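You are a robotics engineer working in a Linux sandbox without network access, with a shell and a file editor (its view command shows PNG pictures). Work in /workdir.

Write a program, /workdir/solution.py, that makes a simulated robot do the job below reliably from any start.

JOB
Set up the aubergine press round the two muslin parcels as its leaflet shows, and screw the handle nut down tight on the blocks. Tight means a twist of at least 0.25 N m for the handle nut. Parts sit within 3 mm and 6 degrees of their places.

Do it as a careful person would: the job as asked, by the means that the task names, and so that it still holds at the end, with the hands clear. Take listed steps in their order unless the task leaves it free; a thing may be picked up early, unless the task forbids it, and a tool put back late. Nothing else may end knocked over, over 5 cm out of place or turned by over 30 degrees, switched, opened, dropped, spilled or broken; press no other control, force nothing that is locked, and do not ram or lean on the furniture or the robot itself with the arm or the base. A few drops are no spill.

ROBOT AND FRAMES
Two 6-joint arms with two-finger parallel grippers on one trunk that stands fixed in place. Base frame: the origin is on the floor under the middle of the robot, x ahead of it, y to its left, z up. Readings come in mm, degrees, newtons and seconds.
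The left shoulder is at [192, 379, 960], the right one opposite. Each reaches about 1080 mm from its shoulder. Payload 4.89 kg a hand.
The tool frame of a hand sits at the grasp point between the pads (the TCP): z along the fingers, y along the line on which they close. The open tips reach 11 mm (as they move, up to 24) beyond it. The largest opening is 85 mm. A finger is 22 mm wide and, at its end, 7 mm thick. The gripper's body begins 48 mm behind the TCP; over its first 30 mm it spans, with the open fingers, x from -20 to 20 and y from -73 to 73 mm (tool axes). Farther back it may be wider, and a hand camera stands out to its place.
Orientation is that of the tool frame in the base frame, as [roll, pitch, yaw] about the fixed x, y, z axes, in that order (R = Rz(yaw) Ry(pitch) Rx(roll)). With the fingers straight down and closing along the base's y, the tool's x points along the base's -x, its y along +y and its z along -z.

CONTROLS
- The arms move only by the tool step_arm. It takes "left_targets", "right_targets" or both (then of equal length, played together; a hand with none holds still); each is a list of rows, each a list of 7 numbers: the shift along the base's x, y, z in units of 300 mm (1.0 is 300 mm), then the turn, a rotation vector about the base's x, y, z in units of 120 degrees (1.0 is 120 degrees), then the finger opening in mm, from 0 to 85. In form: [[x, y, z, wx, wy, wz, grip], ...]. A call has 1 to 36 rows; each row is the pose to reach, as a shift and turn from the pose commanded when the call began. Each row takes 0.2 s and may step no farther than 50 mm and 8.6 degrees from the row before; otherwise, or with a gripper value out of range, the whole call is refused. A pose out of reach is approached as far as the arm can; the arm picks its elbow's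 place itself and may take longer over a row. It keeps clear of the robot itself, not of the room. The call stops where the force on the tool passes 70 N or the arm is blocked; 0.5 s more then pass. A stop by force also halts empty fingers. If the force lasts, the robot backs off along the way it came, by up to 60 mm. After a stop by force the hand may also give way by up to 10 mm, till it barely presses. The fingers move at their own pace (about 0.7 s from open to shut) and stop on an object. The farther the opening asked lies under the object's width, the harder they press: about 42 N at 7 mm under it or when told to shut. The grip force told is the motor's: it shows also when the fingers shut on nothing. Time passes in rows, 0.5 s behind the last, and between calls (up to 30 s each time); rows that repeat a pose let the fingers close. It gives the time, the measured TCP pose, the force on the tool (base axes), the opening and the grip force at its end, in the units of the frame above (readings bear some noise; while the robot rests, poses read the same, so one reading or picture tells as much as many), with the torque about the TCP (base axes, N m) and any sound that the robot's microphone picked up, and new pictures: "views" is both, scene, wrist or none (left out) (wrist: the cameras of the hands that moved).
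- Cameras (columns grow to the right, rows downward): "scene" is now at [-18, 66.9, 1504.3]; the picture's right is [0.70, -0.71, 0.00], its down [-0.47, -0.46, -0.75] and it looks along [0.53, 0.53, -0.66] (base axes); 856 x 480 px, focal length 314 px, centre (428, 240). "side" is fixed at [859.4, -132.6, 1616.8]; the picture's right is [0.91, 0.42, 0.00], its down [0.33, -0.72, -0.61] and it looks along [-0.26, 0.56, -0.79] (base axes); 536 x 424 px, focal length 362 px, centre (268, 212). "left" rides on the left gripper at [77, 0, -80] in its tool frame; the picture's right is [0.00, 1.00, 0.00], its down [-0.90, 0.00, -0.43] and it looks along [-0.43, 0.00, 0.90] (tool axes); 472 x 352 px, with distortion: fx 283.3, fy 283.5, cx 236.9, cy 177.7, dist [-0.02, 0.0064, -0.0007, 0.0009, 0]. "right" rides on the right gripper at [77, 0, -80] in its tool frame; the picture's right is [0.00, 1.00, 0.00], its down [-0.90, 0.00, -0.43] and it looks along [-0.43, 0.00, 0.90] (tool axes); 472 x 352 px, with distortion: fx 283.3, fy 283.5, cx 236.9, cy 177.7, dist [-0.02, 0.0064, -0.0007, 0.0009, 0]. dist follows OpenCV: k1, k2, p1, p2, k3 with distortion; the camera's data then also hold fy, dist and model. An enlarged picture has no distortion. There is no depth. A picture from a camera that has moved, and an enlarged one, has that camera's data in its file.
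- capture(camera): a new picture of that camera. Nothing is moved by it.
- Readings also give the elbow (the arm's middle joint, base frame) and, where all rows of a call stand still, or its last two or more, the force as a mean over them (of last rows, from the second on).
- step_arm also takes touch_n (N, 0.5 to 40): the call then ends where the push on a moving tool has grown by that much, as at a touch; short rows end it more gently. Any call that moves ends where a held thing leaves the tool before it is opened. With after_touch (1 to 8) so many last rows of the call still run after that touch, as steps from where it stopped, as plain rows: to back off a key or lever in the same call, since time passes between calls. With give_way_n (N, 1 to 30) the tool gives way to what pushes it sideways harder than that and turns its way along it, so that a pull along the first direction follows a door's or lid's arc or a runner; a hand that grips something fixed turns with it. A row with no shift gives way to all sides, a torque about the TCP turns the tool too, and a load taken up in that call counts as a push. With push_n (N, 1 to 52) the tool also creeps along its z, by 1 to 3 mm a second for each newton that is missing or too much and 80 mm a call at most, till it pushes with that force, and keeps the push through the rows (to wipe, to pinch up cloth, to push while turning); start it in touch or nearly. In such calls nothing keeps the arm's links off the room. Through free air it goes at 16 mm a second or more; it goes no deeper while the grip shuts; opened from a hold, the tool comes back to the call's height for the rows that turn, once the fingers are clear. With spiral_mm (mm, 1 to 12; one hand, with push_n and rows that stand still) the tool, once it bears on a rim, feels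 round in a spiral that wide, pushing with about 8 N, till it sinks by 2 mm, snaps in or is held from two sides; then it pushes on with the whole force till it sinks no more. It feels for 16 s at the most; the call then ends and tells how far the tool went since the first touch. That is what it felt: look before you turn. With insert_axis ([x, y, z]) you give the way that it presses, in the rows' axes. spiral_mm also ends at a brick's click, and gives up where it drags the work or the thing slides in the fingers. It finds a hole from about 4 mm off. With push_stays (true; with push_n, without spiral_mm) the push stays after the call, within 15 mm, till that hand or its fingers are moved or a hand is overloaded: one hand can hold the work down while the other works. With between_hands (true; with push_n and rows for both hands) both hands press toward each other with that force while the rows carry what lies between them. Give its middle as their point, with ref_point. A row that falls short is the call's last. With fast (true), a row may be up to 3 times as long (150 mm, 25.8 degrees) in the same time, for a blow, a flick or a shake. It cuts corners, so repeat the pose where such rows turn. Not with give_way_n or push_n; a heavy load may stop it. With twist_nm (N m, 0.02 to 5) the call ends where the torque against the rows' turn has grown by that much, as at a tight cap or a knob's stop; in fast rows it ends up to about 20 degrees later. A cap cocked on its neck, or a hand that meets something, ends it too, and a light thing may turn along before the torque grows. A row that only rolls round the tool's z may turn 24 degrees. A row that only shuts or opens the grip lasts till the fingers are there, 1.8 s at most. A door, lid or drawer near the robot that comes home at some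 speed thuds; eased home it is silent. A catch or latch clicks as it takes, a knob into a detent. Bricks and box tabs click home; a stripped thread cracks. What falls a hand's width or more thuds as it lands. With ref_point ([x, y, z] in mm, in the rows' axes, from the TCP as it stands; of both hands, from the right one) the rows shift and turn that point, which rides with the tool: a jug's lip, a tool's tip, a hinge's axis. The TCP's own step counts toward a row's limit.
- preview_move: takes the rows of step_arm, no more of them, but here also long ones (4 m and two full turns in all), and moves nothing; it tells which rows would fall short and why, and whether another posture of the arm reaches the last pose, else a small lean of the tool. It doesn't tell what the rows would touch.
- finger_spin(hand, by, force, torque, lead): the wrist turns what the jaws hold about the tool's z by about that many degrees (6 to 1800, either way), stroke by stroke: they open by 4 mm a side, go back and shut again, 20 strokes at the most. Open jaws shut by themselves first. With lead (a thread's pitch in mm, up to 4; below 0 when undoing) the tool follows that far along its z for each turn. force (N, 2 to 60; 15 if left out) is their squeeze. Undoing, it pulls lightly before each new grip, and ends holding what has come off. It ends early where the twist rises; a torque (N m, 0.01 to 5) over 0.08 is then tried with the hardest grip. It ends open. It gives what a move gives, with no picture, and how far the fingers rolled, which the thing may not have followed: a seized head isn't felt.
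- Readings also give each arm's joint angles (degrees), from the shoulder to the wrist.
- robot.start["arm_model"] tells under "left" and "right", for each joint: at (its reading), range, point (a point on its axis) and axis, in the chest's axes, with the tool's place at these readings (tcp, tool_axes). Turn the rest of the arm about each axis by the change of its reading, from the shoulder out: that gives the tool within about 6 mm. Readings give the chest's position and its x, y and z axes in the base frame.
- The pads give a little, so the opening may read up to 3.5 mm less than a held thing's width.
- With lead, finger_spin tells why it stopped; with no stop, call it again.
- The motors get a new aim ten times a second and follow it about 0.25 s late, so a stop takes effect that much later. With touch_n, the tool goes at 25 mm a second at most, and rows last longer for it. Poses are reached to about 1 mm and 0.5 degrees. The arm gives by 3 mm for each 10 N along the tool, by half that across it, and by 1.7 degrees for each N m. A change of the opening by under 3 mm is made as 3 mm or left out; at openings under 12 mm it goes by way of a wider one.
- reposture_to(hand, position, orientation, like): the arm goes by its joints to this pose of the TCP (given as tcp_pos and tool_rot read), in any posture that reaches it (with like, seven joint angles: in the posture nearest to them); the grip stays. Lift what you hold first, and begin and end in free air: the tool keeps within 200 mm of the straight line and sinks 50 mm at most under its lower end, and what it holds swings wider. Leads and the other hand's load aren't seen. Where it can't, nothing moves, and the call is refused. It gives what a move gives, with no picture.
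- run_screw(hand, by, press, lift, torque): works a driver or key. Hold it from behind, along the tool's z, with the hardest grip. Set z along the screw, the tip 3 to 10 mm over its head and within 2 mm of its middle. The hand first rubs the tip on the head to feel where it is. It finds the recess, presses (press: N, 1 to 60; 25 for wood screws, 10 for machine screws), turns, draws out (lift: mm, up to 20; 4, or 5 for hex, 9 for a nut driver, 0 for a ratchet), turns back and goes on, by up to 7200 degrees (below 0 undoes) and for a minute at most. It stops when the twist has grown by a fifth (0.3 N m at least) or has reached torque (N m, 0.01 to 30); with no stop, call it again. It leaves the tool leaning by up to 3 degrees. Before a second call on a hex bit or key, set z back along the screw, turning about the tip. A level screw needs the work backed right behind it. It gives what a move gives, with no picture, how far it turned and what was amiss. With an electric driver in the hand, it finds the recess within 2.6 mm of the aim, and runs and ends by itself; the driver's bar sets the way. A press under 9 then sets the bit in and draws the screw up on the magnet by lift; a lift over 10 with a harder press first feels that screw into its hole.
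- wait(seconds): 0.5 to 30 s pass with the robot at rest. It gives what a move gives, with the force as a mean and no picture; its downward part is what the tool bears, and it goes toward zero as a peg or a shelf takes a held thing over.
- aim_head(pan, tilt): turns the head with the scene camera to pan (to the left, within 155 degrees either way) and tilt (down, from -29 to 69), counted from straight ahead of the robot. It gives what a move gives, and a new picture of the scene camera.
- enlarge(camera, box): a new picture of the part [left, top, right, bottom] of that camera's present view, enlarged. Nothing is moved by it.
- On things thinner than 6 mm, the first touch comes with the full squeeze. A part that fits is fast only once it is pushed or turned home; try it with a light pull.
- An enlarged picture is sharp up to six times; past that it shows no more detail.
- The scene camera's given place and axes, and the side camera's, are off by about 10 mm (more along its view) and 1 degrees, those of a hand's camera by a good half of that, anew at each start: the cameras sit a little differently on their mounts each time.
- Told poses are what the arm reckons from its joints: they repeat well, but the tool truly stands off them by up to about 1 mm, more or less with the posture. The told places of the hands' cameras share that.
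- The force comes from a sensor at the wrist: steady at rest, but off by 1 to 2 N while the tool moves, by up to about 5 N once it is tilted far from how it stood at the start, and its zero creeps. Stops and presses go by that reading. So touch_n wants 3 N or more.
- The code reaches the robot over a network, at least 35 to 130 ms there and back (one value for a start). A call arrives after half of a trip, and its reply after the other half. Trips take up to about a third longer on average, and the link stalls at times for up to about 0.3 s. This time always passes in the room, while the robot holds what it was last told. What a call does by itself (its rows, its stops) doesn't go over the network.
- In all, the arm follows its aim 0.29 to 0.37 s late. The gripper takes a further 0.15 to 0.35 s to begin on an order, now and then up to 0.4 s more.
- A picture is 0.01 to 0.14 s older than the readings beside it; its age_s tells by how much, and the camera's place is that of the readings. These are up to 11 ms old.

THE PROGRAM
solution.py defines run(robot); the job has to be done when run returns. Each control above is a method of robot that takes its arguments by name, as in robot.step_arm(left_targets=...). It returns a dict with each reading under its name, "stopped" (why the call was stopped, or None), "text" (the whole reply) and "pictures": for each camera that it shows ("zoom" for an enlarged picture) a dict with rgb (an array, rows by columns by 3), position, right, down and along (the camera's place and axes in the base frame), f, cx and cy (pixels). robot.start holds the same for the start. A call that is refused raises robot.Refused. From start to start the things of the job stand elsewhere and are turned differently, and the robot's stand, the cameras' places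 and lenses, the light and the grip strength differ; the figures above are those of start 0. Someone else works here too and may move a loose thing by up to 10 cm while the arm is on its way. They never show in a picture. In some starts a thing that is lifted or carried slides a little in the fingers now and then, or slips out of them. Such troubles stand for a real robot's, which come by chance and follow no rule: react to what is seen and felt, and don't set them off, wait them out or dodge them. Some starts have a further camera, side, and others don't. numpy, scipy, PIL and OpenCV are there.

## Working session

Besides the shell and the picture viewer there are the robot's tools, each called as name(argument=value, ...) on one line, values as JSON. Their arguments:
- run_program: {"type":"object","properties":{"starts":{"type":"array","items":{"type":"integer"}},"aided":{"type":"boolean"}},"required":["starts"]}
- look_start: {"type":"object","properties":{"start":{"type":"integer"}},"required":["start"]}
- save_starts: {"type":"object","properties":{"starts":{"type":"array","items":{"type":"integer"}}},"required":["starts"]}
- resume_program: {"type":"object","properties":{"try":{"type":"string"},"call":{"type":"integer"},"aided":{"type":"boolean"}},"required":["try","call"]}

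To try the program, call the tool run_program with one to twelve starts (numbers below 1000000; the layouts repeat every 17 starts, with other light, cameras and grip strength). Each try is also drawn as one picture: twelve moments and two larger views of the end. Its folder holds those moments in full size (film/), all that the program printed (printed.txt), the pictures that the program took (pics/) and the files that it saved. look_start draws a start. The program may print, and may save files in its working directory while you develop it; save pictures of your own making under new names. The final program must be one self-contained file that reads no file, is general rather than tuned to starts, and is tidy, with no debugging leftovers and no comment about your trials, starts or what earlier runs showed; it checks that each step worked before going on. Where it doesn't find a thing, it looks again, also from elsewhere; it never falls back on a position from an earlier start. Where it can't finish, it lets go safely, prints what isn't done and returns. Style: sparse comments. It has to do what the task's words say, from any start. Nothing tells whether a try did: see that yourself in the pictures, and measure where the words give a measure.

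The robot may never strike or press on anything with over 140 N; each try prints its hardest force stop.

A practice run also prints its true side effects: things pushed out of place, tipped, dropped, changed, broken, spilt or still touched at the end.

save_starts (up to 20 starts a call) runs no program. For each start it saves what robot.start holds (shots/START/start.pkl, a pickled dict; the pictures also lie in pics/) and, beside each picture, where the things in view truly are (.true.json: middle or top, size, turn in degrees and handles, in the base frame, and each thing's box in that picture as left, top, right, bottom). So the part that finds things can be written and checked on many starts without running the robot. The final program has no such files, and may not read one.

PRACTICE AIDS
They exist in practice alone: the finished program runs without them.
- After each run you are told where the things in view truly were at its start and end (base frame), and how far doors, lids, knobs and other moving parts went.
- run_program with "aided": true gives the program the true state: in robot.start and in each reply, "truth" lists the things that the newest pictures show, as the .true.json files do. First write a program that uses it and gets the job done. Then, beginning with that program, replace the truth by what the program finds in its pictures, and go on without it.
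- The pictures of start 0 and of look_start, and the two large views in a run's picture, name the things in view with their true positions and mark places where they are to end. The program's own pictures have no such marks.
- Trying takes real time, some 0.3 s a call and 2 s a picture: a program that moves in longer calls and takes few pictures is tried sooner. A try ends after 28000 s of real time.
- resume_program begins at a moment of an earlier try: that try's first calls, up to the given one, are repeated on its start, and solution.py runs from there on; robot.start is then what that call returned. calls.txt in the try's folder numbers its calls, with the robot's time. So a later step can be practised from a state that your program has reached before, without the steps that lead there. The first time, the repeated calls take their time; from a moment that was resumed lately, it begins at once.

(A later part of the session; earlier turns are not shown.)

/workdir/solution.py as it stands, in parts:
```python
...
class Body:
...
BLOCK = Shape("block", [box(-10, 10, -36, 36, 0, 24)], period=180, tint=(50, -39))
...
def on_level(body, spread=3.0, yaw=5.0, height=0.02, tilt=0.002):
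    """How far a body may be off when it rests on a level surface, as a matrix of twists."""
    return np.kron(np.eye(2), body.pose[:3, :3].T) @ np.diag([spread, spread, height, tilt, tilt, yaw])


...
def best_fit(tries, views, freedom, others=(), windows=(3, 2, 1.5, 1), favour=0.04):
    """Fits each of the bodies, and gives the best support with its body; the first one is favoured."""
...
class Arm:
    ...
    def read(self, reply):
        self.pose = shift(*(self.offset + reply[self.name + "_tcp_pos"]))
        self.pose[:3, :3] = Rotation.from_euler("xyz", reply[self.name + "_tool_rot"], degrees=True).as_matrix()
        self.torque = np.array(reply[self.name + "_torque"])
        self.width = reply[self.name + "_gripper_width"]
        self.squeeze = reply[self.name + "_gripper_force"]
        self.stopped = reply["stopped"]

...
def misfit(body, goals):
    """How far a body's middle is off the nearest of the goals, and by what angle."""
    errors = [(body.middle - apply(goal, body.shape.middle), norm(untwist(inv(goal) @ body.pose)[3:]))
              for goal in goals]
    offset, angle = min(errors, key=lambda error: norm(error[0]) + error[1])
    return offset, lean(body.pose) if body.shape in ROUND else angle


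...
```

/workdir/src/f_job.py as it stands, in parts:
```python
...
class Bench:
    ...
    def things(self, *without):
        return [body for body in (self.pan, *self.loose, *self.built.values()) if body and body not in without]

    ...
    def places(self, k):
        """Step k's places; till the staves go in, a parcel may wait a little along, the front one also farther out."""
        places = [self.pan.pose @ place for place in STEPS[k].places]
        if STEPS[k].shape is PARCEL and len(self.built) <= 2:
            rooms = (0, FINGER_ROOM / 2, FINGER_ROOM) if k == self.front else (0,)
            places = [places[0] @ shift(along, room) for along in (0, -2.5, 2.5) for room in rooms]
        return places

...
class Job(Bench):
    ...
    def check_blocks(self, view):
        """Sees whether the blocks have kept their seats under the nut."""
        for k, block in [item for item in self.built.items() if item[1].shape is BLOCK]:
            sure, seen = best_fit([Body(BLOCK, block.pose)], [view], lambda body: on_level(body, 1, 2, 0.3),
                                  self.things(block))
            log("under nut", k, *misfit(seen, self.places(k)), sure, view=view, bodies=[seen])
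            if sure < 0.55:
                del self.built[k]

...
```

```bash
cd /workdir; sed -n 490,600p src/f_job.py; sed -n 250,345p src/e_grasps.py; grep -n "def carry_press" -A22 src/f_job.py;  grep -n "def press_moves" -A16 src/f_job.py
```

```text
                self.take(plan)
                return self.deliver(plan, k if direct else None)
            if not upright(body) and self.rescue(body, k):
                return
        self.doubts.append(self.pan.middle)
        jammed = any(self.in_press(body) and not upright(body) for body in self.loose)
        if jammed or not any(self.rescue(body, k) for body, _ in options if upright(body)):
            self.doubts += [body.middle for body, _ in options[:2]]
            if options and not upright(options[0][0]):
                self.stir(options[0][0])
            self.loose = [body for body in self.loose if upright(body) or body.shape is not shape]
            self.refuted.clear()
            self.start_afresh()
            raise DeadEnd(f"no {shape.name} can be brought to its place")

    def take_out(self, body):
        """Takes a part that is in the way out of the press."""
        others = self.obstacles(body)
        plan = best_plan(self.ready, body, twins(body), others, self.shunned) or self.one_handed(body, others)
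        if plan is None:
            raise DeadEnd(f"a {body.shape.name} can't be taken out of the press", self.pan.middle)
        self.take(plan)
        self.put_aside(plan.arm)

    def start_afresh(self):
        self.shunned.clear()
        self.searched = False

    def rescue(self, body, k):
        """Gets a fallen part to step k's place, or upright, or at least into the open; False if there is no way."""
        others = self.obstacles(body)
        spots = apply(self.frame, list(product(range(-240, 241, 80), (-110, -30), (120, 200))))
        direct = passing_plans(self.ready, body, self.goals(k), spots, others, self.shunned)
        plans = direct or passing_plans(self.ready, body, self.stops(body.shape, body), spots, others, self.shunned)
        first, second = plans or (self.one_handed(body, others), None)
        if first is None:
            return body.heights[0] < TRAY + 10 and (self.draw_out(body) or self.make_room(body))
        log("rescue", body, body.pose[2, 2], first.arm.name, lean(body.pose @ first.grasp.pose), first.grasp.width, first.opening, *([] if second is None else ["PASS", bool(direct), second.start[:3, 3], lean(second.start @ second.grasp.pose), second.grasp.width, second.goal[:3, 3]]))
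        self.take(first)
        if second is not None:
            self.pass_on(first.arm, second)
            self.deliver(second, k if direct else None)
            self.shaken = self.shaken or bool(direct)
        elif first.goal is not None:
            self.set_down(first.arm, first.goal)
        else:
            self.put_aside(first.arm)
        return True

    def one_handed(self, body, others):
        places = self.open_places(body.shape, body.shape.radius + 5)
        plan = body.shape is PARCEL and tipping_plan(self.ready, body, places, others, self.shunned)
        return plan or next(rescues(self.ready, body, others, self.shunned), None)

    def deliver(self, plan, k):
        """Brings the held part to step k's place, or else to a stop; after a fall the press is looked over first."""
        if k is None:
            self.set_down(plan.arm, plan.goal)
        elif self.shaken and sum(map(self.missing, KIT)) == 1:
            self.put_aside(plan.arm)
            self.doubts.insert(0, self.pan.middle)
        else:
            self.put(plan.arm, k, plan.goal)

    def pass_on(self, giver, plan):
        """Hands the held part to the other arm."""
        taker, grasp = plan.arm, plan.grasp
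        giver.travel(plan.start @ inv(giver.load.pose), self.obstacles())
        taker.travel(giver.held.pose @ grasp.pose @ shift(z=-PASS_BACK), self.obstacles() + giver.bulk, plan.opening)
        self.check_hold(giver, giver.look(self.around_load(giver)))
        grip = giver.held.pose @ grasp.pose
        taker.move(grip @ shift(z=-PASS_BACK), grip, length=5, touch_n=6)
        arrived = norm((taker.pose - grip)[:3, 3]) < 4
        if arrived:
            taker.grip(grasp.width - 8)
        log("pass", untwist(inv(grip) @ taker.pose), taker.width, taker.force, taker.stopped, view=taker.look(), bodies=[giver.held])
        passed = arrived and taker.gripping and abs(taker.width + 0.5 - grasp.width) < 3
        if passed:
            taker.load, taker.slid, giver.load = Body(giver.load.shape, inv(taker.pose) @ giver.held.pose), 0.0, None
        idle = giver if passed else taker
        idle.grip(giver.width + 8 if passed else plan.opening)
        idle.move(idle.pose @ shift(z=-PASS_BACK), length=10)
        self.park(idle)
        if not passed:
            raise Trouble(f"the {giver.load.shape.name} can't be handed over")

    def draw_out(self, body):
        """Slides a part to where it can be pinched; False if there is no way."""
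        others = self.obstacles(body)

        def merit(move):
            moved = Body(body.shape, shift(*move) @ body.pose)
            edge = apply(inv(self.frame), moved.middle)[1] + FRONT - 60
            bare = self.bare(apply(moved.pose, body.shape.core), self.views) if body.heights[0] < TRAY - 2 else 0
            return (min(moved.gap(other, 50) for other in others) + 8 * min(edge, 0) + 120 * bare - norm(move) / 10
                    - 20 * self.shunned[patch(body.pose), tuple(move)])

        def frees(move):
            return any(rescues(self.ready, Body(body.shape, shift(*move) @ body.pose), others, Counter()))

        return self.drag(body, filter(frees, sorted(slides(body, others), key=merit, reverse=True)))

    def stir(self, body):
        """Nudges a part that no hand can take: toward the spindle at first, then another way each time."""
        bearing = heading(self.pan.middle - body.middle) + 135 * self.nudges
        self.nudges += 1
        self.drag(body, arc(14, 8, bearing, bearing + 315))

    def drag(self, body, moves, slack=3.0):
        """Makes the first of the moves that a hand can, with its shut fingertips on the part's top; False if none."""
        drag = next(drags(self.ready, body, moves, self.obstacles(body)), None)
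        if second:
            found.append((first.cost + second.cost, first))
    return min(found, key=lambda option: option[0])[1] if found else None


def rescues(arms, body, obstacles, shunned):
    """Plans without a goal that take a fallen part from any side, the surest first."""
    part = KIT[body.shape]
    yield from clampings(arms, body, part.clamps, range(-54, 55, 18), obstacles, shunned)
    yield from clampings(arms, body, part.clamps + part.spare_clamps, range(-54, 55, 9), obstacles, shunned)


def clampings(arms, body, clamps, tilts, obstacles, shunned):
    options = []
    for (point, axis, width), tilt, depth in product(clamps, tilts, (12, 6, 1, -1.5, -3)):
        closing = body.pose[:3, :3] @ axis
        slope = np.degrees(np.arcsin(np.clip(closing[2], -1, 1)))
        pose = (at(*apply(body.pose, point), heading(closing) - 90) @ turn(x=slope) @ turn(y=tilt)
                @ DOWN @ shift(z=depth - tip_reach(width)))
        if abs(closing[2]) < 0.85 and bite(body, pose, width) >= 12:
            cost = lean(pose) / 25 - depth / 4 + norm(point - body.shape.middle) / 15 + penalty(shunned, pose)
            options += [(cost + strain(arm, rolled, 60), arm, rolled, width)
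                        for arm in arms for rolled in (pose, pose @ turn(z=180))]
    options = [option for option in options if option[0] < np.inf]
    for cost, arm, pose, width in sorted(options, key=lambda option: option[0]):
        way = [shift(*way_up(pose) * height) @ pose for height in (0, 10, 22, 45)] + [approach(body, pose, width)]
        for opening in (width + 15, width + 7) if arm.clearance(pose, obstacles, width, 2.0) > 1 else ():
            if all(arm.clearance(stage, [body, *obstacles], opening, 3.0) > 2 for stage in way):
                yield Plan(cost, arm, body, body.pose, Grasp(inv(body.pose) @ pose, width, 0), opening, None)
                break


def tipping_plan(arms, body, places, obstacles, shunned):
    """One arm's plan to take a fallen part and lean it so far at one of the places that it drops onto its foot."""
    for plan in islice(rescues(arms, body, obstacles, shunned), 200):
        hold, opening = plan.grasp.pose, plan.grasp.width + RELEASE
        for slope, yaw in product((-61, 61), range(0, 360, 30)):
            tool = turn(z=yaw) @ turn(x=slope) @ DOWN
            leaning = Body(body.shape, tool @ inv(hold))
            if leaning.pose[2, 2] < 0.85 or Body(gripper(round(opening)), tool).heights[0] < leaning.heights[0] + 2:
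                continue
            for place in places:
                goal = shift(*np.subtract(place, (*leaning.middle[:2], leaning.heights[0]))) @ leaning.pose
                way = [shift(*way_up(tool) * height) @ goal @ hold for height in (0, 20)]
                if min(map(Body(body.shape, goal).gap, obstacles)) > 4 and all(
                        strain(plan.arm, pose, 60) < 5 and plan.arm.clearance(pose, obstacles, opening) > 1
                        for pose in way):
                    return plan._replace(goal=goal)
    return None


def slides(body, obstacles):
    """The level moves that a part is free to make: in any direction, and along a tray's racks up to its rim."""
    def free(move):
        moved = Body(body.shape, shift(*move) @ body.pose)
        return all(moved.gap(other, 6) > least for other, least in limits)

    limits = [(other, min(body.gap(other), 0 if other.shape in TRAYS else 6) - 1.5) for other in obstacles]
    along = [side * other.pose[:2, 0] for other in obstacles if other.shape is TRAYS[0] for side in (-1, 1)]
    for way in [*arc(1, 16), *along]:
        run = next((length - 2 for length in range(2, 162, 2) if not free(way * length)), 160)
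        yield from (way * length for length in {45, 90, run} if 3 < length <= min(run, 158))


def drags(arms, body, moves, obstacles):
    """For each move in turn, arms and poses that have the shut fingertips on a part's top; the best first."""
    def top(point):
        column = point + np.outer(np.arange(110), UP)
        return column[np.flatnonzero(body.distance(column) < 0).max()]

    core = apply(body.pose, body.shape.core)
    tops = [top(core[np.argmin(norm(core[:, :2] - spot, axis=1))])
            for spot in body.middle[:2] + np.vstack([(0, 0), arc(0.55 * body.shape.radius, 6)])]
    hands = []
    for yaw, tilt, roll in product(range(0, 360, 20), (5, 20, 32, 44, 55), range(0, 360, 90)):
        attitude = turn(z=yaw) @ turn(y=tilt) @ turn(z=roll) @ DOWN
        corners = apply(attitude, gripper(0).corners)
        hands.append(shift(*-corners[corners[:, 2] < corners[:, 2].min() + 0.1].mean(0)) @ attitude)
    touches = [(arm, shift(*point) @ hand, point - body.middle) for arm, point, hand in product(arms, tops, hands)]
    touches = [(strain(arm, pose, 40) + lean(pose) / 20, arm, pose, lever) for arm, pose, lever in touches]
    touches = [touch for touch in touches if touch[0] < np.inf and touch[1].clearance(touch[2], obstacles, 0, 3.0) > 2]
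    for move in moves:
        way = np.r_[move, 0] / norm(move)
        for _, arm, pose, _ in sorted(touches, key=lambda t: t[0] + abs(np.cross(way, t[3])[2]) / 8 - way @ t[3] / 20):
            if all(arm.clearance(shift(*move * share) @ pose, obstacles, 0, 3.0) > 2 for share in (1, 0.66, 0.33)):
                yield arm, pose, move


def can_pass(shape, giving, taking):
    """Whether a part can go from one grasp to another, with each hand coming and going along its fingers."""
    part = Body(shape, np.eye(4))
    return -0.55 < giving.pose[:3, 2] @ taking.pose[:3, 2] < 0.5 and all(
        Body(gripper(round(min(85, moving.width + play))), moving.pose @ shift(z=-back)).gap(other, 6.0) > room
        for back in (0, 15, 35) for moving, still, play in ((taking, giving, 13), (giving, taking, 8))
        for other, room in ((Body(gripper(round(still.width)), still.pose), 4), (part, 1.5)))

838:    def carry_press(self, move):
839-        """Lifts the press by its spindle and shifts it; False if no hand gets there."""
840-        plan = best_plan(self.ready, self.pan, [move @ self.pan.pose], self.obstacles(self.pan), self.shunned)
841-        if plan is None:
842-            return False
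843-        arm = plan.arm
844-        self.employ(arm)
845-        arm.travel(raised(self.pan.pose @ plan.grasp.pose, 50), self.obstacles(), opening=40)
846-        self.check_press(arm.look(apply(self.pan.pose, prism(arc(95), 0, 100))))
847-        grip = self.pan.pose @ plan.grasp.pose
848-        arm.lower(grip, 40)
849-        arm.grip(3)
850-        log("fetch", move[:2, 3], arm.width, arm.force, arm.stopped)
851-        if not arm.gripping or abs(arm.width - plan.grasp.width) > 3:
852-            arm.grip(40)
853-            raise Lost(self.pan)
854-        arm.move(raised(grip, 14), length=4)
855-        log("lift", arm.width, arm.force, arm.stopped)
856-        arm.move(move @ raised(grip, 14), length=5, touch_n=15)
857-        arm.lower(raised(arm.pose, -20), 20, slow=20, touch=8)
858-        log("fetched", untwist(inv(move @ grip) @ arm.pose), arm.force, arm.stopped)
859-        self.move_press(shift(*(arm.pose - grip)[:2, 3]) @ self.pan.pose)
860-        arm.grip(40)
382:    def press_moves(self):
383-        """Shifts that take the press to a free place on the bare table."""
384-        views, moves = self.views_of(self.pan.middle), []
385-        others = [body for body in self.loose + self.fixtures if not self.in_press(body)]
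386-        for x, y in product(range(-60, 61, 15), range(-150, 81, 10)) if views else ():
387-            move = shift(*self.frame[:3, :3] @ (x, y, 0))
388-            pan = Body(PAN, move @ self.pan.pose)
389-            if (apply(inv(self.frame), pan.middle)[1] > 110 - FRONT and min(map(pan.gap, others)) > 8
390-                    and self.bare(apply(pan.pose, prism(arc(98), 0, 0)), views) > 0.93):
391-                moves.append(move)
392-        return moves
393-
394-    def open_places(self, shape, reach):
395-        """Places with so much room: on the bare table near the pan, on a tray, or where such a part stood."""
396-        def roomy(grid, room):
397-            free = np.min([body.distance(grid) for body in self.obstacles()], axis=0) > room
398-            return sorted(grid[free, :2], key=lambda p: norm(p - self.pan.middle[:2]) + 0.3 * norm(p))
```

```bash
cd /workdir/dev; python3 - <<'E'
p='/workdir/src/f_job.py'
s=open(p).read()
a='''            sure, seen = best_fit([Body(BLOCK, block.pose)], [view], lambda body: on_level(body, 1, 2, 0.3),
                                  self.things(block))
            log("under nut", k, *misfit(seen, self.places(k)), sure, view=view, bodies=[seen])
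'''
b='''            sure, _ = best_fit([Body(BLOCK, block.pose)], [view], lambda body: on_level(body, 1, 2, 0.3),
                               self.things(block))
            log("under nut", k, sure)
'''
assert a in s
open(p,'w').write(s.replace(a,b))
E
python3 final.py; cp /workdir/solution.py final_063.py; rm -rf src_063; cp -r ../src src_063; python3 -c "
import ast;ast.parse(open('/workdir/solution.py').read())"; grep -n "open(\|pickle\|checkpoint\|#dev\| log(" /workdir/solution.py; grep -n "#" /workdir/solution.py | head -40; sed -n 1,30p /workdir/solution.py
```

```text
2468 lines; longest 119 ; over 130: 0 True
39:# ---------------------------------------------------------------- poses
88:# ---------------------------------------------------------------- shapes
222:# Heights over the pan's foot, and the radii of the slots and of the blocks' seats.
283:# What bounds the table, in a frame over its middle line, FRONT behind its front edge.
313:# ---------------------------------------------------------------- pictures
516:# ---------------------------------------------------------------- finding things
825:# ---------------------------------------------------------------- arms
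1055:# ---------------------------------------------------------------- parts and grasps
1173:# The tool in a parcel's frame, with the side of its shut fingertips low on the round wall.
1440:# ---------------------------------------------------------------- the bench
1508:                # Till the leaflet is measured, the arms keep out of all the room that it might take.
1847:# ---------------------------------------------------------------- the job
1849:# The fingers may slip round the hub before the first aim is reached; all lie well over the 0.25 N m asked.
"""Sets up the aubergine press in the leaflet's order and tightens its handle nut.

Lengths are in mm, angles in degrees, poses are 4x4 matrices in the base frame.
"""
from collections import Counter, namedtuple
from functools import cached_property, lru_cache
from itertools import islice, product

import cv2
import numpy as np
from numpy.linalg import inv, norm
from scipy.ndimage import gaussian_filter, maximum_filter
from scipy.optimize import least_squares, linear_sum_assignment
from scipy.spatial import ConvexHull
from scipy.spatial.transform import Rotation

TABLE, TRAY = 740.0, 745.0
HANDS = ("left", "right")
UP = np.array([0.0, 0.0, 1.0])


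class Trouble(Exception):
    """A step went wrong; it may be tried again after a fresh look at the spot."""

    def __init__(self, message, spot=None):
        super().__init__(message)
        self.spot = spot


class DeadEnd(Trouble):
```

run_program(starts=[94,95])

```text
start 94: the program ran to its end; ended at 995 s after 450 calls; force stops 0; side effects: none; picture: runs/063_start94/film.png
truly, at the start (base frame, mm): red press pan middle [760.0, -67.0, 813.0], turned 101.0 degrees; basket stave middle [892.0, 215.0, 795.0], turned 135.0 degrees; basket stave middle [850.0, 230.0, 795.0], turned -90.0 degrees; basket stave middle [850.0, 170.0, 795.0], turned -90.0 degrees; basket stave middle [947.0, 157.0, 795.0], turned -123.0 degrees; basket stave middle [938.0, 281.0, 795.0], turned 90.0 degrees; basket stave middle [751.0, 103.0, 795.0], turned 42.0 degrees; basket stave middle [798.0, 87.0, 795.0], turned 37.0 degrees; basket stave middle [891.0, 165.0, 795.0], turned 118.0 degrees; steel hoop middle [721.0, 218.0, 754.0], turned -102.0 degrees; muslin parcel middle [883.0, -293.0, 771.0], turned -91.0 degrees; half board middle [813.0, -292.0, 758.0], turned -91.0 degrees; pressing block middle [713.0, -256.0, 757.0], turned -91.0 degrees; muslin parcel middle [881.0, -409.0, 771.0], turned -91.0 degrees; half board middle [811.0, -408.0, 758.0], turned -91.0 degrees; pressing block middle [712.0, -308.0, 757.0], turned -91.0 degrees
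truly, at the end (base frame, mm): red press pan middle [760.0, -67.0, 813.0], turned 101.0 degrees; basket stave middle [706.0, -40.0, 802.0], turned 56.0 degrees; basket stave middle [698.0, -80.0, 802.0], turned 101.0 degrees; basket stave middle [780.0, -24.0, 802.0], turned -34.0 degrees; basket stave middle [761.0, -122.0, 802.0], turned -169.0 degrees; basket stave middle [721.0, -114.0, 802.0], turned 145.0 degrees; basket stave middle [796.0, -100.0, 802.0], turned 56.0 degrees; basket stave middle [740.0, -16.0, 802.0], turned 11.0 degrees; basket stave middle [804.0, -58.0, 802.0], turned 101.0 degrees; steel hoop middle [752.0, -69.0, 845.0], turned 77.0 degrees; muslin parcel middle [726.0, -75.0, 792.0], turned 101.0 degrees; half board middle [726.0, -74.0, 831.0], turned 101.0 degrees; pressing block middle [754.0, -87.0, 852.0], turned 100.0 degrees; muslin parcel middle [777.0, -65.0, 792.0], turned -78.0 degrees; half board middle [777.0, -65.0, 831.0], turned -79.0 degrees; pressing block middle [748.0, -53.0, 852.0], turned 100.0 degrees
The press is set up and its nut is tight.

start 95: the program ran to its end; ended at 1012 s after 477 calls; force stops 0; side effects: none; picture: runs/063_start95/film.png
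truly, at the start (base frame, mm): red press pan middle [832.0, -106.0, 813.0], turned 88.0 degrees; basket stave middle [734.0, 49.0, 795.0], turned 156.0 degrees; basket stave middle [813.0, 250.0, 795.0], turned -21.0 degrees; basket stave middle [789.0, 49.0, 795.0], turned 106.0 degrees; basket stave middle [841.0, 56.0, 795.0], turned -92.0 degrees; basket stave middle [918.0, 234.0, 795.0], turned -92.0 degrees; basket stave middle [766.0, 257.0, 795.0], turned 14.0 degrees; basket stave middle [866.0, 106.0, 795.0], turned 74.0 degrees; basket stave middle [911.0, 54.0, 795.0], turned -92.0 degrees; steel hoop middle [732.0, 151.0, 754.0], turned -92.0 degrees; muslin parcel middle [919.0, -305.0, 771.0], turned -111.0 degrees; half board middle [839.0, -320.0, 758.0], turned -94.0 degrees; pressing block middle [748.0, -298.0, 757.0], turned -35.0 degrees; muslin parcel middle [901.0, -440.0, 771.0], turned -94.0 degrees; half board middle [832.0, -436.0, 758.0], turned -94.0 degrees; pressing block middle [725.0, -364.0, 757.0], turned 85.0 degrees
truly, at the end (base frame, mm): red press pan middle [832.0, -106.0, 813.0], turned 87.0 degrees; basket stave middle [859.0, -145.0, 802.0], turned -137.0 degrees; basket stave middle [786.0, -66.0, 802.0], turned 42.0 degrees; basket stave middle [821.0, -160.0, 802.0], turned -2.0 degrees; basket stave middle [877.0, -109.0, 802.0], turned -92.0 degrees; basket stave middle [863.0, -69.0, 802.0], turned -47.0 degrees; basket stave middle [769.0, -103.0, 802.0], turned -92.0 degrees; basket stave middle [825.0, -52.0, 802.0], turned 178.0 degrees; basket stave middle [783.0, -142.0, 802.0], turned -47.0 degrees; steel hoop middle [823.0, -106.0, 845.0], turned -109.0 degrees; muslin parcel middle [796.0, -104.0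, 792.0], turned 89.0 degrees; half board middle [795.0, -108.0, 831.0], turned 89.0 degrees; pressing block middle [824.0, -90.0, 852.0], turned -92.0 degrees; muslin parcel middle [849.0, -107.0, 792.0], turned -92.0 degrees; half board middle [849.0, -107.0, 831.0], turned -92.0 degrees; pressing block middle [823.0, -126.0, 852.0], turned 91.0 degrees
The press is set up and its nut is tight.
```

View /workdir/runs/063_start95/film.png

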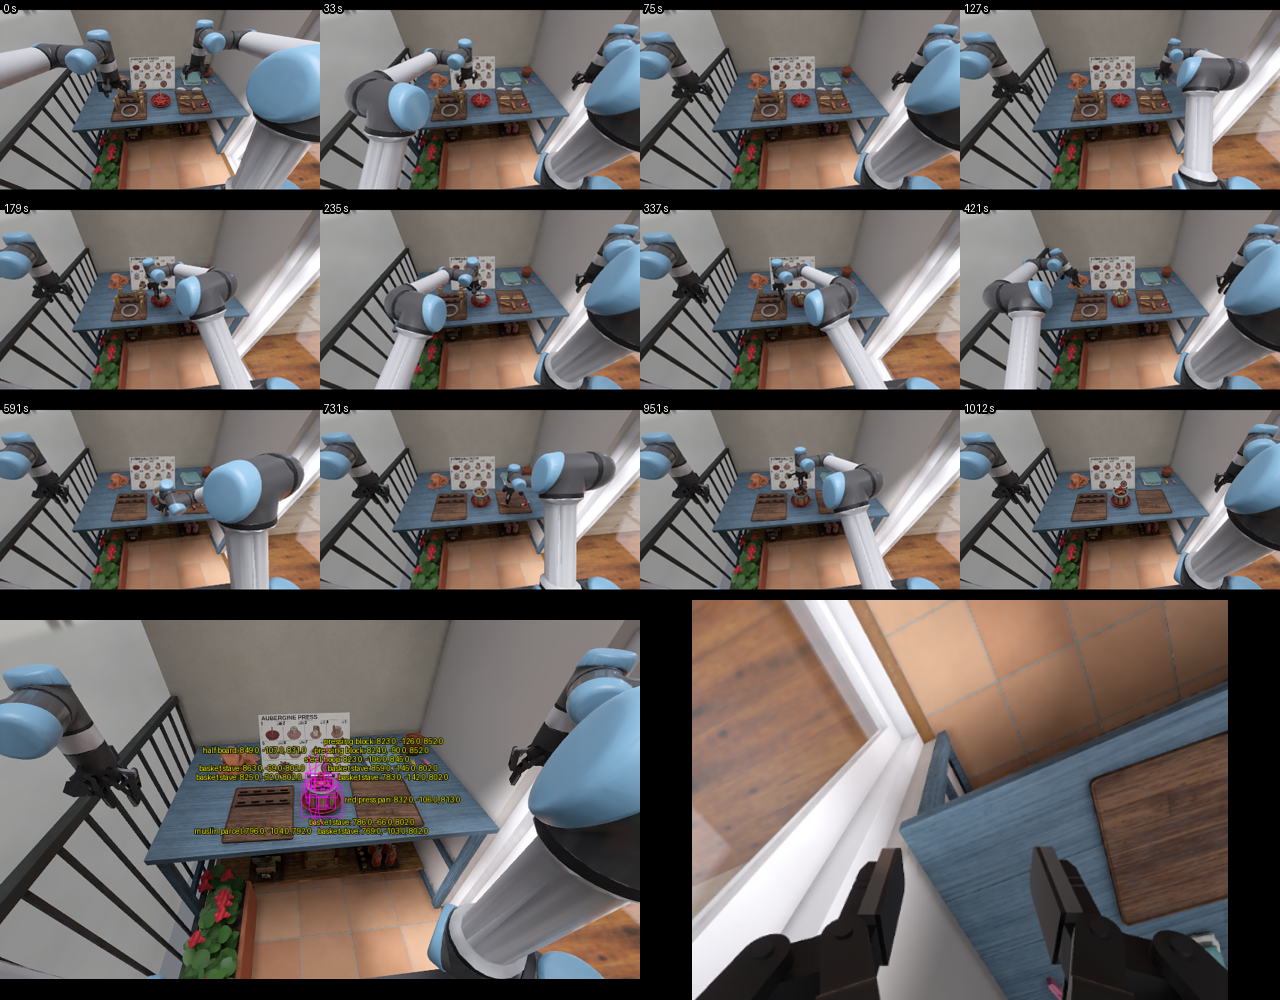

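```bash
cd /workdir; ls runs/063_start95 runs/063_start95/pics | head -150 | tr '\n' ' '; sed -n 215,282p solution.py; grep -n "def misfit" -A22 solution.py; grep -n "def disorder" -A10 solution.py
```

```text
runs/063_start95: calls.txt film film.png pics printed.txt solution.py  runs/063_start95/pics: 000_left.json 000_left.png 000_right.json 000_right.png 000_scene.json 000_scene.png 000_side.json 000_side.png 004_zoom.json 004_zoom.png 006_zoom.json 006_zoom.png 009_zoom.json 009_zoom.png 011_zoom.json 011_zoom.png 014_zoom.json 014_zoom.png 017_zoom.json 017_zoom.png 023_zoom.json 023_zoom.png 026_zoom.json 026_zoom.png 028_zoom.json 028_zoom.png 031_zoom.json 031_zoom.png 033_zoom.json 033_zoom.png 036_zoom.json 036_zoom.png 040_left.json 040_left.png 043_left.json 043_left.png 045_left.json 045_left.png 049_right.json 049_right.png 052_right.json 052_right.png 054_right.json 054_right.png 058_zoom.json 058_zoom.png 061_zoom.json 061_zoom.png 064_zoom.json 064_zoom.png 067_zoom.json 067_zoom.png 069_zoom.json 069_zoom.png 073_zoom.json 073_zoom.png 077_zoom.json 077_zoom.png 079_zoom.json 079_zoom.png 083_zoom.json 083_zoom.png 087_zoom.json 087_zoom.png 089_zoom.json 089_zoom.png 092_zoom.json 092_zoom.png 096_zoom.json 096_zoom.png 103_zoom.json 103_zoom.png 105_zoom.json 105_zoom.png 108_zoom.json 108_zoom.png 111_zoom.json 111_zoom.png 113_zoom.json 113_zoom.png 116_zoom.json 116_zoom.png 119_zoom.json 119_zoom.png 121_zoom.json 121_zoom.png 123_zoom.json 123_zoom.png 127_zoom.json 127_zoom.png 129_zoom.json 129_zoom.png 131_zoom.json 131_zoom.png 135_zoom.json 135_zoom.png 137_zoom.json 137_zoom.png 139_zoom.json 139_zoom.png 142_zoom.json 142_zoom.png 145_zoom.json 145_zoom.png 147_zoom.json 147_zoom.png 150_zoom.json 150_zoom.png 152_zoom.json 152_zoom.png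 155_zoom.json 155_zoom.png 158_zoom.json 158_zoom.png 160_zoom.json 160_zoom.png 163_zoom.json 163_zoom.png 166_zoom.json 166_zoom.png 169_zoom.json 169_zoom.png 172_zoom.json 172_zoom.png 175_zoom.json 175_zoom.png 177_zoom.json 177_zoom.png 179_zoom.json 179_zoom.png 183_zoom.json 183_zoom.png 185_zoom.json 185_zoom.png 187_zoom.json 187_zoom.png 190_zoom.json 190_zoom.png 193_zoom.json 193_zoom.png 195_zoom.json                 low, high = a.shape.corners.min(0) - limit, a.shape.corners.max(0) + limit
                points = points[((points > low) & (points < high)).all(1)]
                if len(points):
                    gap = min(gap, a.shape.distance(points).min())
        return gap


# Heights over the pan's foot, and the radii of the slots and of the blocks' seats.
SLOT_FLOOR, PLATFORM, SPINDLE_TOP = 11.5, 25.5, 146.0
SLOT_RADIUS, SEAT_OFFSET = 54.25, 17.6
SPOUT = box(-6, 6, -99, -92, 22, 23)


def pan_shape():
    spindle = prism(arc(5.9), PLATFORM, SPINDLE_TOP - 1)
    slot = np.vstack([outline(rectangle(47.6, 60.9, -16.7, 16.7), PLATFORM),
                      line((64.3, -16.7, PLATFORM), (64.3, 16.7, PLATFORM)),
                      line((64.3, 16.7, PLATFORM), (57.3, 33.7, PLATFORM))])
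    rod = convex(spindle)[1]
    edges = [moved_edges(turn(z=a), slot) for a in range(0, 360, 45)]
    edges += [circle(86.3, 26.8), rod[(rod[:, 12] > 0) & (rod[:, 2] > 40)]]
    edges += [line((-45, y, PLATFORM + 7), (45, y, PLATFORM + 7)) for y in (-2.9, 2.9)]
    return Shape("pan", [prism(arc(86.5), 0, PLATFORM), box(-45, 45, -3, 3, PLATFORM, PLATFORM + 7),
                         spindle, box(-11, 11, -103, -86, 16, PLATFORM)], edges, period=45, tint=(78, -14))


def hoop_shape():
    pieces = [prism(np.vstack([arc(inner, 2, a, a + 22.5), arc(67, 2, a, a + 22.5)]), low, 19)
              for a in np.arange(0, 360, 22.5) for inner, low in ((52, 14), (64, 0))]
    edges = [circle(66.1, 19, 1, 1), circle(51.4, 19, 1, -1), circle(66.8, 0, -1, 1)]
    return Shape("hoop", pieces, edges, period=5, tint=(10, -9))


def nut_shape():
    ball = np.vstack([prism(arc(7.5 * np.cos(a), 12), -7.5 * np.sin(a), 7.5 * np.sin(a)) for a in (0.3, 0.8, 1.3)])
    bar = apply(shift(z=26) @ turn(y=90), prism(arc(5, 16), -43, 43))
    flange = np.vstack([prism(arc(28, 32), 0, 3), prism(arc(14, 32), 0, 8)])
    hub = prism(arc(14, 32), 0, 36.5)
    return Shape("handle nut", [hub, flange, bar, ball + (48, 0, 26), ball + (-48, 0, 26)],
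                 marks=[circle(6.1, 36.5)], period=180, tint=(78, -14))


def parcel_shape():
    layers = ((4.4, 0), (1.3, 1.3), (0, 4.4), (0, 49.4), (0.75, 51.1), (2.5, 51.9))
    points = [(x, y, z) for inset, z in layers for x, y in segment(43.2 - inset, 7.6 + inset, 9.7)]
    return Shape("parcel", [np.array(points)], tint=(18, -21))


def tray_shape(a, b, racks=()):
    """A tray's rim and its slotted racks, without its floor."""
    pieces = [box(-a, a, y, y + 5, 0, 10) for y in (-b, b - 5)] + [box(x, x + 5, -b, b, 0, 10) for x in (-a, a - 5)]
    for y in racks:
        pieces += [box(-114.5, 114.5, y + side, y + side + 5, 5, 19) for side in (-11.7, 6.7)]
        pieces += [box(*np.clip((x - 13, x + 13), -114.5, 114.5), y - 11.7, y + 11.7, 5, 19)
                   for x in range(-120, 121, 60)]
    edges = convex(box(-a, a, -b, b, 0, 10))[1]
    edges[:, 12] = True
    return Shape("tray", pieces, [edges[edges[:, 5] == 0]])


TRAYS = tray_shape(134, 159, (45, 115)), tray_shape(129, 149)
PAN, HOOP, NUT, PARCEL = pan_shape(), hoop_shape(), nut_shape(), parcel_shape()
STAVE = Shape("stave", [box(-16, 16, -6, 6, 0, 100)], period=180, tint=(31, -42))
BLOCK = Shape("block", [box(-10, 10, -36, 36, 0, 24)], period=180, tint=(50, -39))
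BOARD = Shape("half board", [prism(segment(45.6, 7.6), 0, 9.5), box(-32, 32, 18.6, 30.6, 9.5, 22)]
              + [box(a, b, 18.6, 30.6, 22, 26) for a, b in ((-32, -29), (-6.2, 6.2), (29, 32))], tint=(29, -44))
LEAFLET = Shape("leaflet", [np.array([(x, y, z) for x in (-218.0, 218.0)
                                      for y, z in ((-4, 0), (148, 268), (200, 0))])])
1193:def misfit(body, goals):
1194-    """How far a body's middle is off the nearest of the goals, and by what angle."""
1195-    errors = [(body.middle - apply(goal, body.shape.middle), norm(untwist(inv(goal) @ body.pose)[3:]))
1196-              for goal in goals]
1197-    offset, angle = min(errors, key=lambda error: norm(error[0]) + error[1])
1198-    return offset, lean(body.pose) if body.shape in ROUND else angle
1199-
1200-
1201-def disorder(body, goals):
1202-    """Over 1 where a part sits too far off its place, or nearly so; the hoop can still be slid to the middle."""
1203-    offset, angle = misfit(body, goals)
1204-    return max(norm(offset[:2]) / (9 if body.shape is HOOP else 2.6), abs(offset[2]) / 3, angle / 5)
1205-
1206-
1207-def strain(arm, pose, rise):
1208-    """A cost for a pose near the arm's limits; infinite if it, or the pose above it, is out of reach."""
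1209-    low = pose[2, 2] < -0.45 and arm.posture(pose, 16.0)
1210-    high = low and arm.posture(raised(pose, rise), 16.0)
1211-    if not high:
1212-        return np.inf
1213-    return max(0, 40 - min(low.bend, high.bend)) / 8 + max(0, abs(low.roll) - 110) / 40
1214-
1215-
1201:def disorder(body, goals):
1202-    """Over 1 where a part sits too far off its place, or nearly so; the hoop can still be slid to the middle."""
1203-    offset, angle = misfit(body, goals)
1204-    return max(norm(offset[:2]) / (9 if body.shape is HOOP else 2.6), abs(offset[2]) / 3, angle / 5)
1205-
1206-
1207-def strain(arm, pose, rise):
1208-    """A cost for a pose near the arm's limits; infinite if it, or the pose above it, is out of reach."""
1209-    low = pose[2, 2] < -0.45 and arm.posture(pose, 16.0)
1210-    high = low and arm.posture(raised(pose, rise), 16.0)
1211-    if not high:
```

```bash
cd /workdir; ls runs/063_start95/pics | grep png | tr '\n' ' ' | tail -c 1500; echo; sed -n 255,400p runs/063_start95/calls.txt | cut -c1-150 | awk 'NR%1==0' | head -5; cat dev/mp.py; python3 - <<'E'
import re
s=open('/workdir/solution.py').read()
i=s.index('STEPS = '); print(s[i-1500:i+1200])
E
```

```text
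35_zoom.png 137_zoom.png 139_zoom.png 142_zoom.png 145_zoom.png 147_zoom.png 150_zoom.png 152_zoom.png 155_zoom.png 158_zoom.png 160_zoom.png 163_zoom.png 166_zoom.png 169_zoom.png 172_zoom.png 175_zoom.png 177_zoom.png 179_zoom.png 183_zoom.png 185_zoom.png 187_zoom.png 190_zoom.png 193_zoom.png 195_zoom.png 198_zoom.png 200_zoom.png 202_zoom.png 206_zoom.png 208_zoom.png 210_zoom.png 213_zoom.png 217_zoom.png 219_zoom.png 222_zoom.png 224_zoom.png 226_zoom.png 229_zoom.png 233_zoom.png 235_zoom.png 238_zoom.png 240_zoom.png 242_zoom.png 246_zoom.png 248_zoom.png 250_zoom.png 253_zoom.png 260_right.png 263_right.png 265_right.png 267_zoom.png 269_zoom.png 271_zoom.png 274_zoom.png 276_zoom.png 278_zoom.png 280_zoom.png 282_zoom.png 285_zoom.png 287_zoom.png 289_zoom.png 292_zoom.png 295_zoom.png 300_zoom.png 302_zoom.png 305_zoom.png 307_zoom.png 309_zoom.png 313_zoom.png 315_zoom.png 317_zoom.png 320_zoom.png 322_zoom.png 324_zoom.png 327_zoom.png 329_zoom.png 332_zoom.png 335_zoom.png 337_zoom.png 339_zoom.png 342_zoom.png 344_zoom.png 346_zoom.png 349_zoom.png 356_right.png 358_right.png 360_right.png 362_zoom.png 364_zoom.png 366_zoom.png 370_zoom.png 372_zoom.png 375_zoom.png 377_zoom.png 379_zoom.png 382_zoom.png 384_zoom.png 386_zoom.png 389_zoom.png 391_zoom.png 394_zoom.png 397_zoom.png 400_zoom.png 407_zoom.png 414_zoom.png 422_zoom.png 429_zoom.png 436_zoom.png 444_zoom.png 451_zoom.png 458_zoom.png 466_zoom.png 473_zoom.png 480_zoom.png 505_zoom.png 520_zoom.png 
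255 590.6 s enlarge
256 595.6 s step_arm
257 597.3 s step_arm
258 599.0 s step_arm
259 602.9 s step_arm
import sys,glob,os
from PIL import Image,ImageDraw
r,a,b=sys.argv[1],int(sys.argv[2]),int(sys.argv[3]); st=int(sys.argv[4]) if len(sys.argv)>4 else 1
F=sorted((int(os.path.basename(f).split('_')[0]),f) for f in glob.glob(f'/workdir/runs/{r}/pics/*.png'))
F=[x for x in F if a<=x[0]<=b][::st][:30]
W,H,n=260,194,6
im=Image.new('RGB',(W*n,H*((len(F)+n-1)//n)))
for i,(k,f) in enumerate(F):
    t=Image.open(f).convert('RGB').resize((W,H)); ImageDraw.Draw(t).text((3,3),os.path.basename(f)[:-4],fill=(255,255,0)); im.paste(t,(i%n*W,i//n*H))
im.save('/workdir/m0.png')
 0.42, (25, 46, 36, 0, 6), (turn(x=90), turn(x=-90))),
            part(STAVE, 8, 0.3, (12, 52, 44, 0, 9), (turn(x=90), turn(y=90)), turn(y=180)),
            part(HOOP, 1, 0.36, (0, 58, 54, 5, 3)),
            part(BOARD, 2, 0.3, (8, 50, 44, 0, 5), (turn(x=124), turn(x=180), turn(x=-133))),
            part(BLOCK, 2, 0.45, (8, 34, 28, 0, 2.4), (turn(y=90),), turn(y=180)),
            part(NUT, 1, 0.22, (0, 44, 38, 0, 6)),
            part(PAN, 1, 1, (0, 0, 0, 0, 0))])
ROUND = (HOOP, NUT)
NUT_START, NUT_SEAT = 134.6, 123.5
HUB_GRASP = min(KIT[NUT].grasps, key=lambda grasp: grasp.cost)
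RELEASE, PASS_BACK, FINGER_ROOM = 5.5, 75, 4
# The tool in a parcel's frame, with the side of its shut fingertips low on the round wall.
PUSH = at(0, 43.4, 8, 90) @ turn(y=7) @ at(11, 0, 0, 180) @ DOWN @ shift(z=-tip_reach(0))


def leaflet_steps():
    """Each step's shape with its equally good places in the pan's frame."""
    def turns(pose, step):
        return [pose @ turn(z=yaw) for yaw in range(0, 360, step)]
    steps = [Step(PARCEL, [turn(z=yaw) @ shift(0, 0.6, PLATFORM)]) for yaw in (0, 180)]
    steps += [Step(STAVE, turns(turn(z=yaw) @ at(SLOT_RADIUS, 0, SLOT_FLOOR, 90), 180)) for yaw in range(0, 360, 45)]
    steps += [Step(HOOP, turns(shift(z=96.5), 15))]
    steps += [Step(BOARD, [at(0, 0, 77.5, yaw)]) for yaw in (0, 180)]
    steps += [Step(BLOCK, turns(shift(x, 0, 99.5), 180)) for x in (-SEAT_OFFSET, SEAT_OFFSET)]
    return steps + [Step(NUT, turns(shift(z=NUT_START), 15))]


STEPS = leaflet_steps()
HOOP_STEP, NUT_STEP = map([step.shape for step in STEPS].index, (HOOP, NUT))


def misfit(body, goals):
    """How far a body's middle is off the nearest of the goals, and by what angle."""
    errors = [(body.middle - apply(goal, body.shape.middle), norm(untwist(inv(goal) @ body.pose)[3:]))
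              for goal in goals]
    offset, angle = min(errors, key=lambda error: norm(error[0]) + error[1])
    return offset, lean(body.pose) if body.shape in ROUND else angle


def disorder(body, goals):
    """Over 1 where a part sits too far off its place, or nearly so; the hoop can still be slid to the middle."""
    offset, angle = misfit(body, goals)
    return max(norm(offset[:2]) / (9 if body.shape is HOOP else 2.6), abs(offset[2]) / 3, angle / 5)


def strain(arm, pose, rise):
    """A cost for a pose near the arm's limits; infinite if it, or the pose above it, is out of reach."""
    low = pose[2, 2] < -0.45 and arm.posture(pose, 16.0)
    high = low and arm.posture(raised(pose, rise), 16.0)
    if not high:
        return np.inf
    return max(0, 40 - min(low.bend, high.bend)) / 8 + max(0, abs(low.roll) - 110) / 40


def strains(arms, shape, poses):
    """
```

```bash
cd /workdir/dev; python3 mp.py 063_start95 285 372; cp ../m0.png ../m1.png; python3 mp.py 063_start95 373 530
```

```text
(no output)
```

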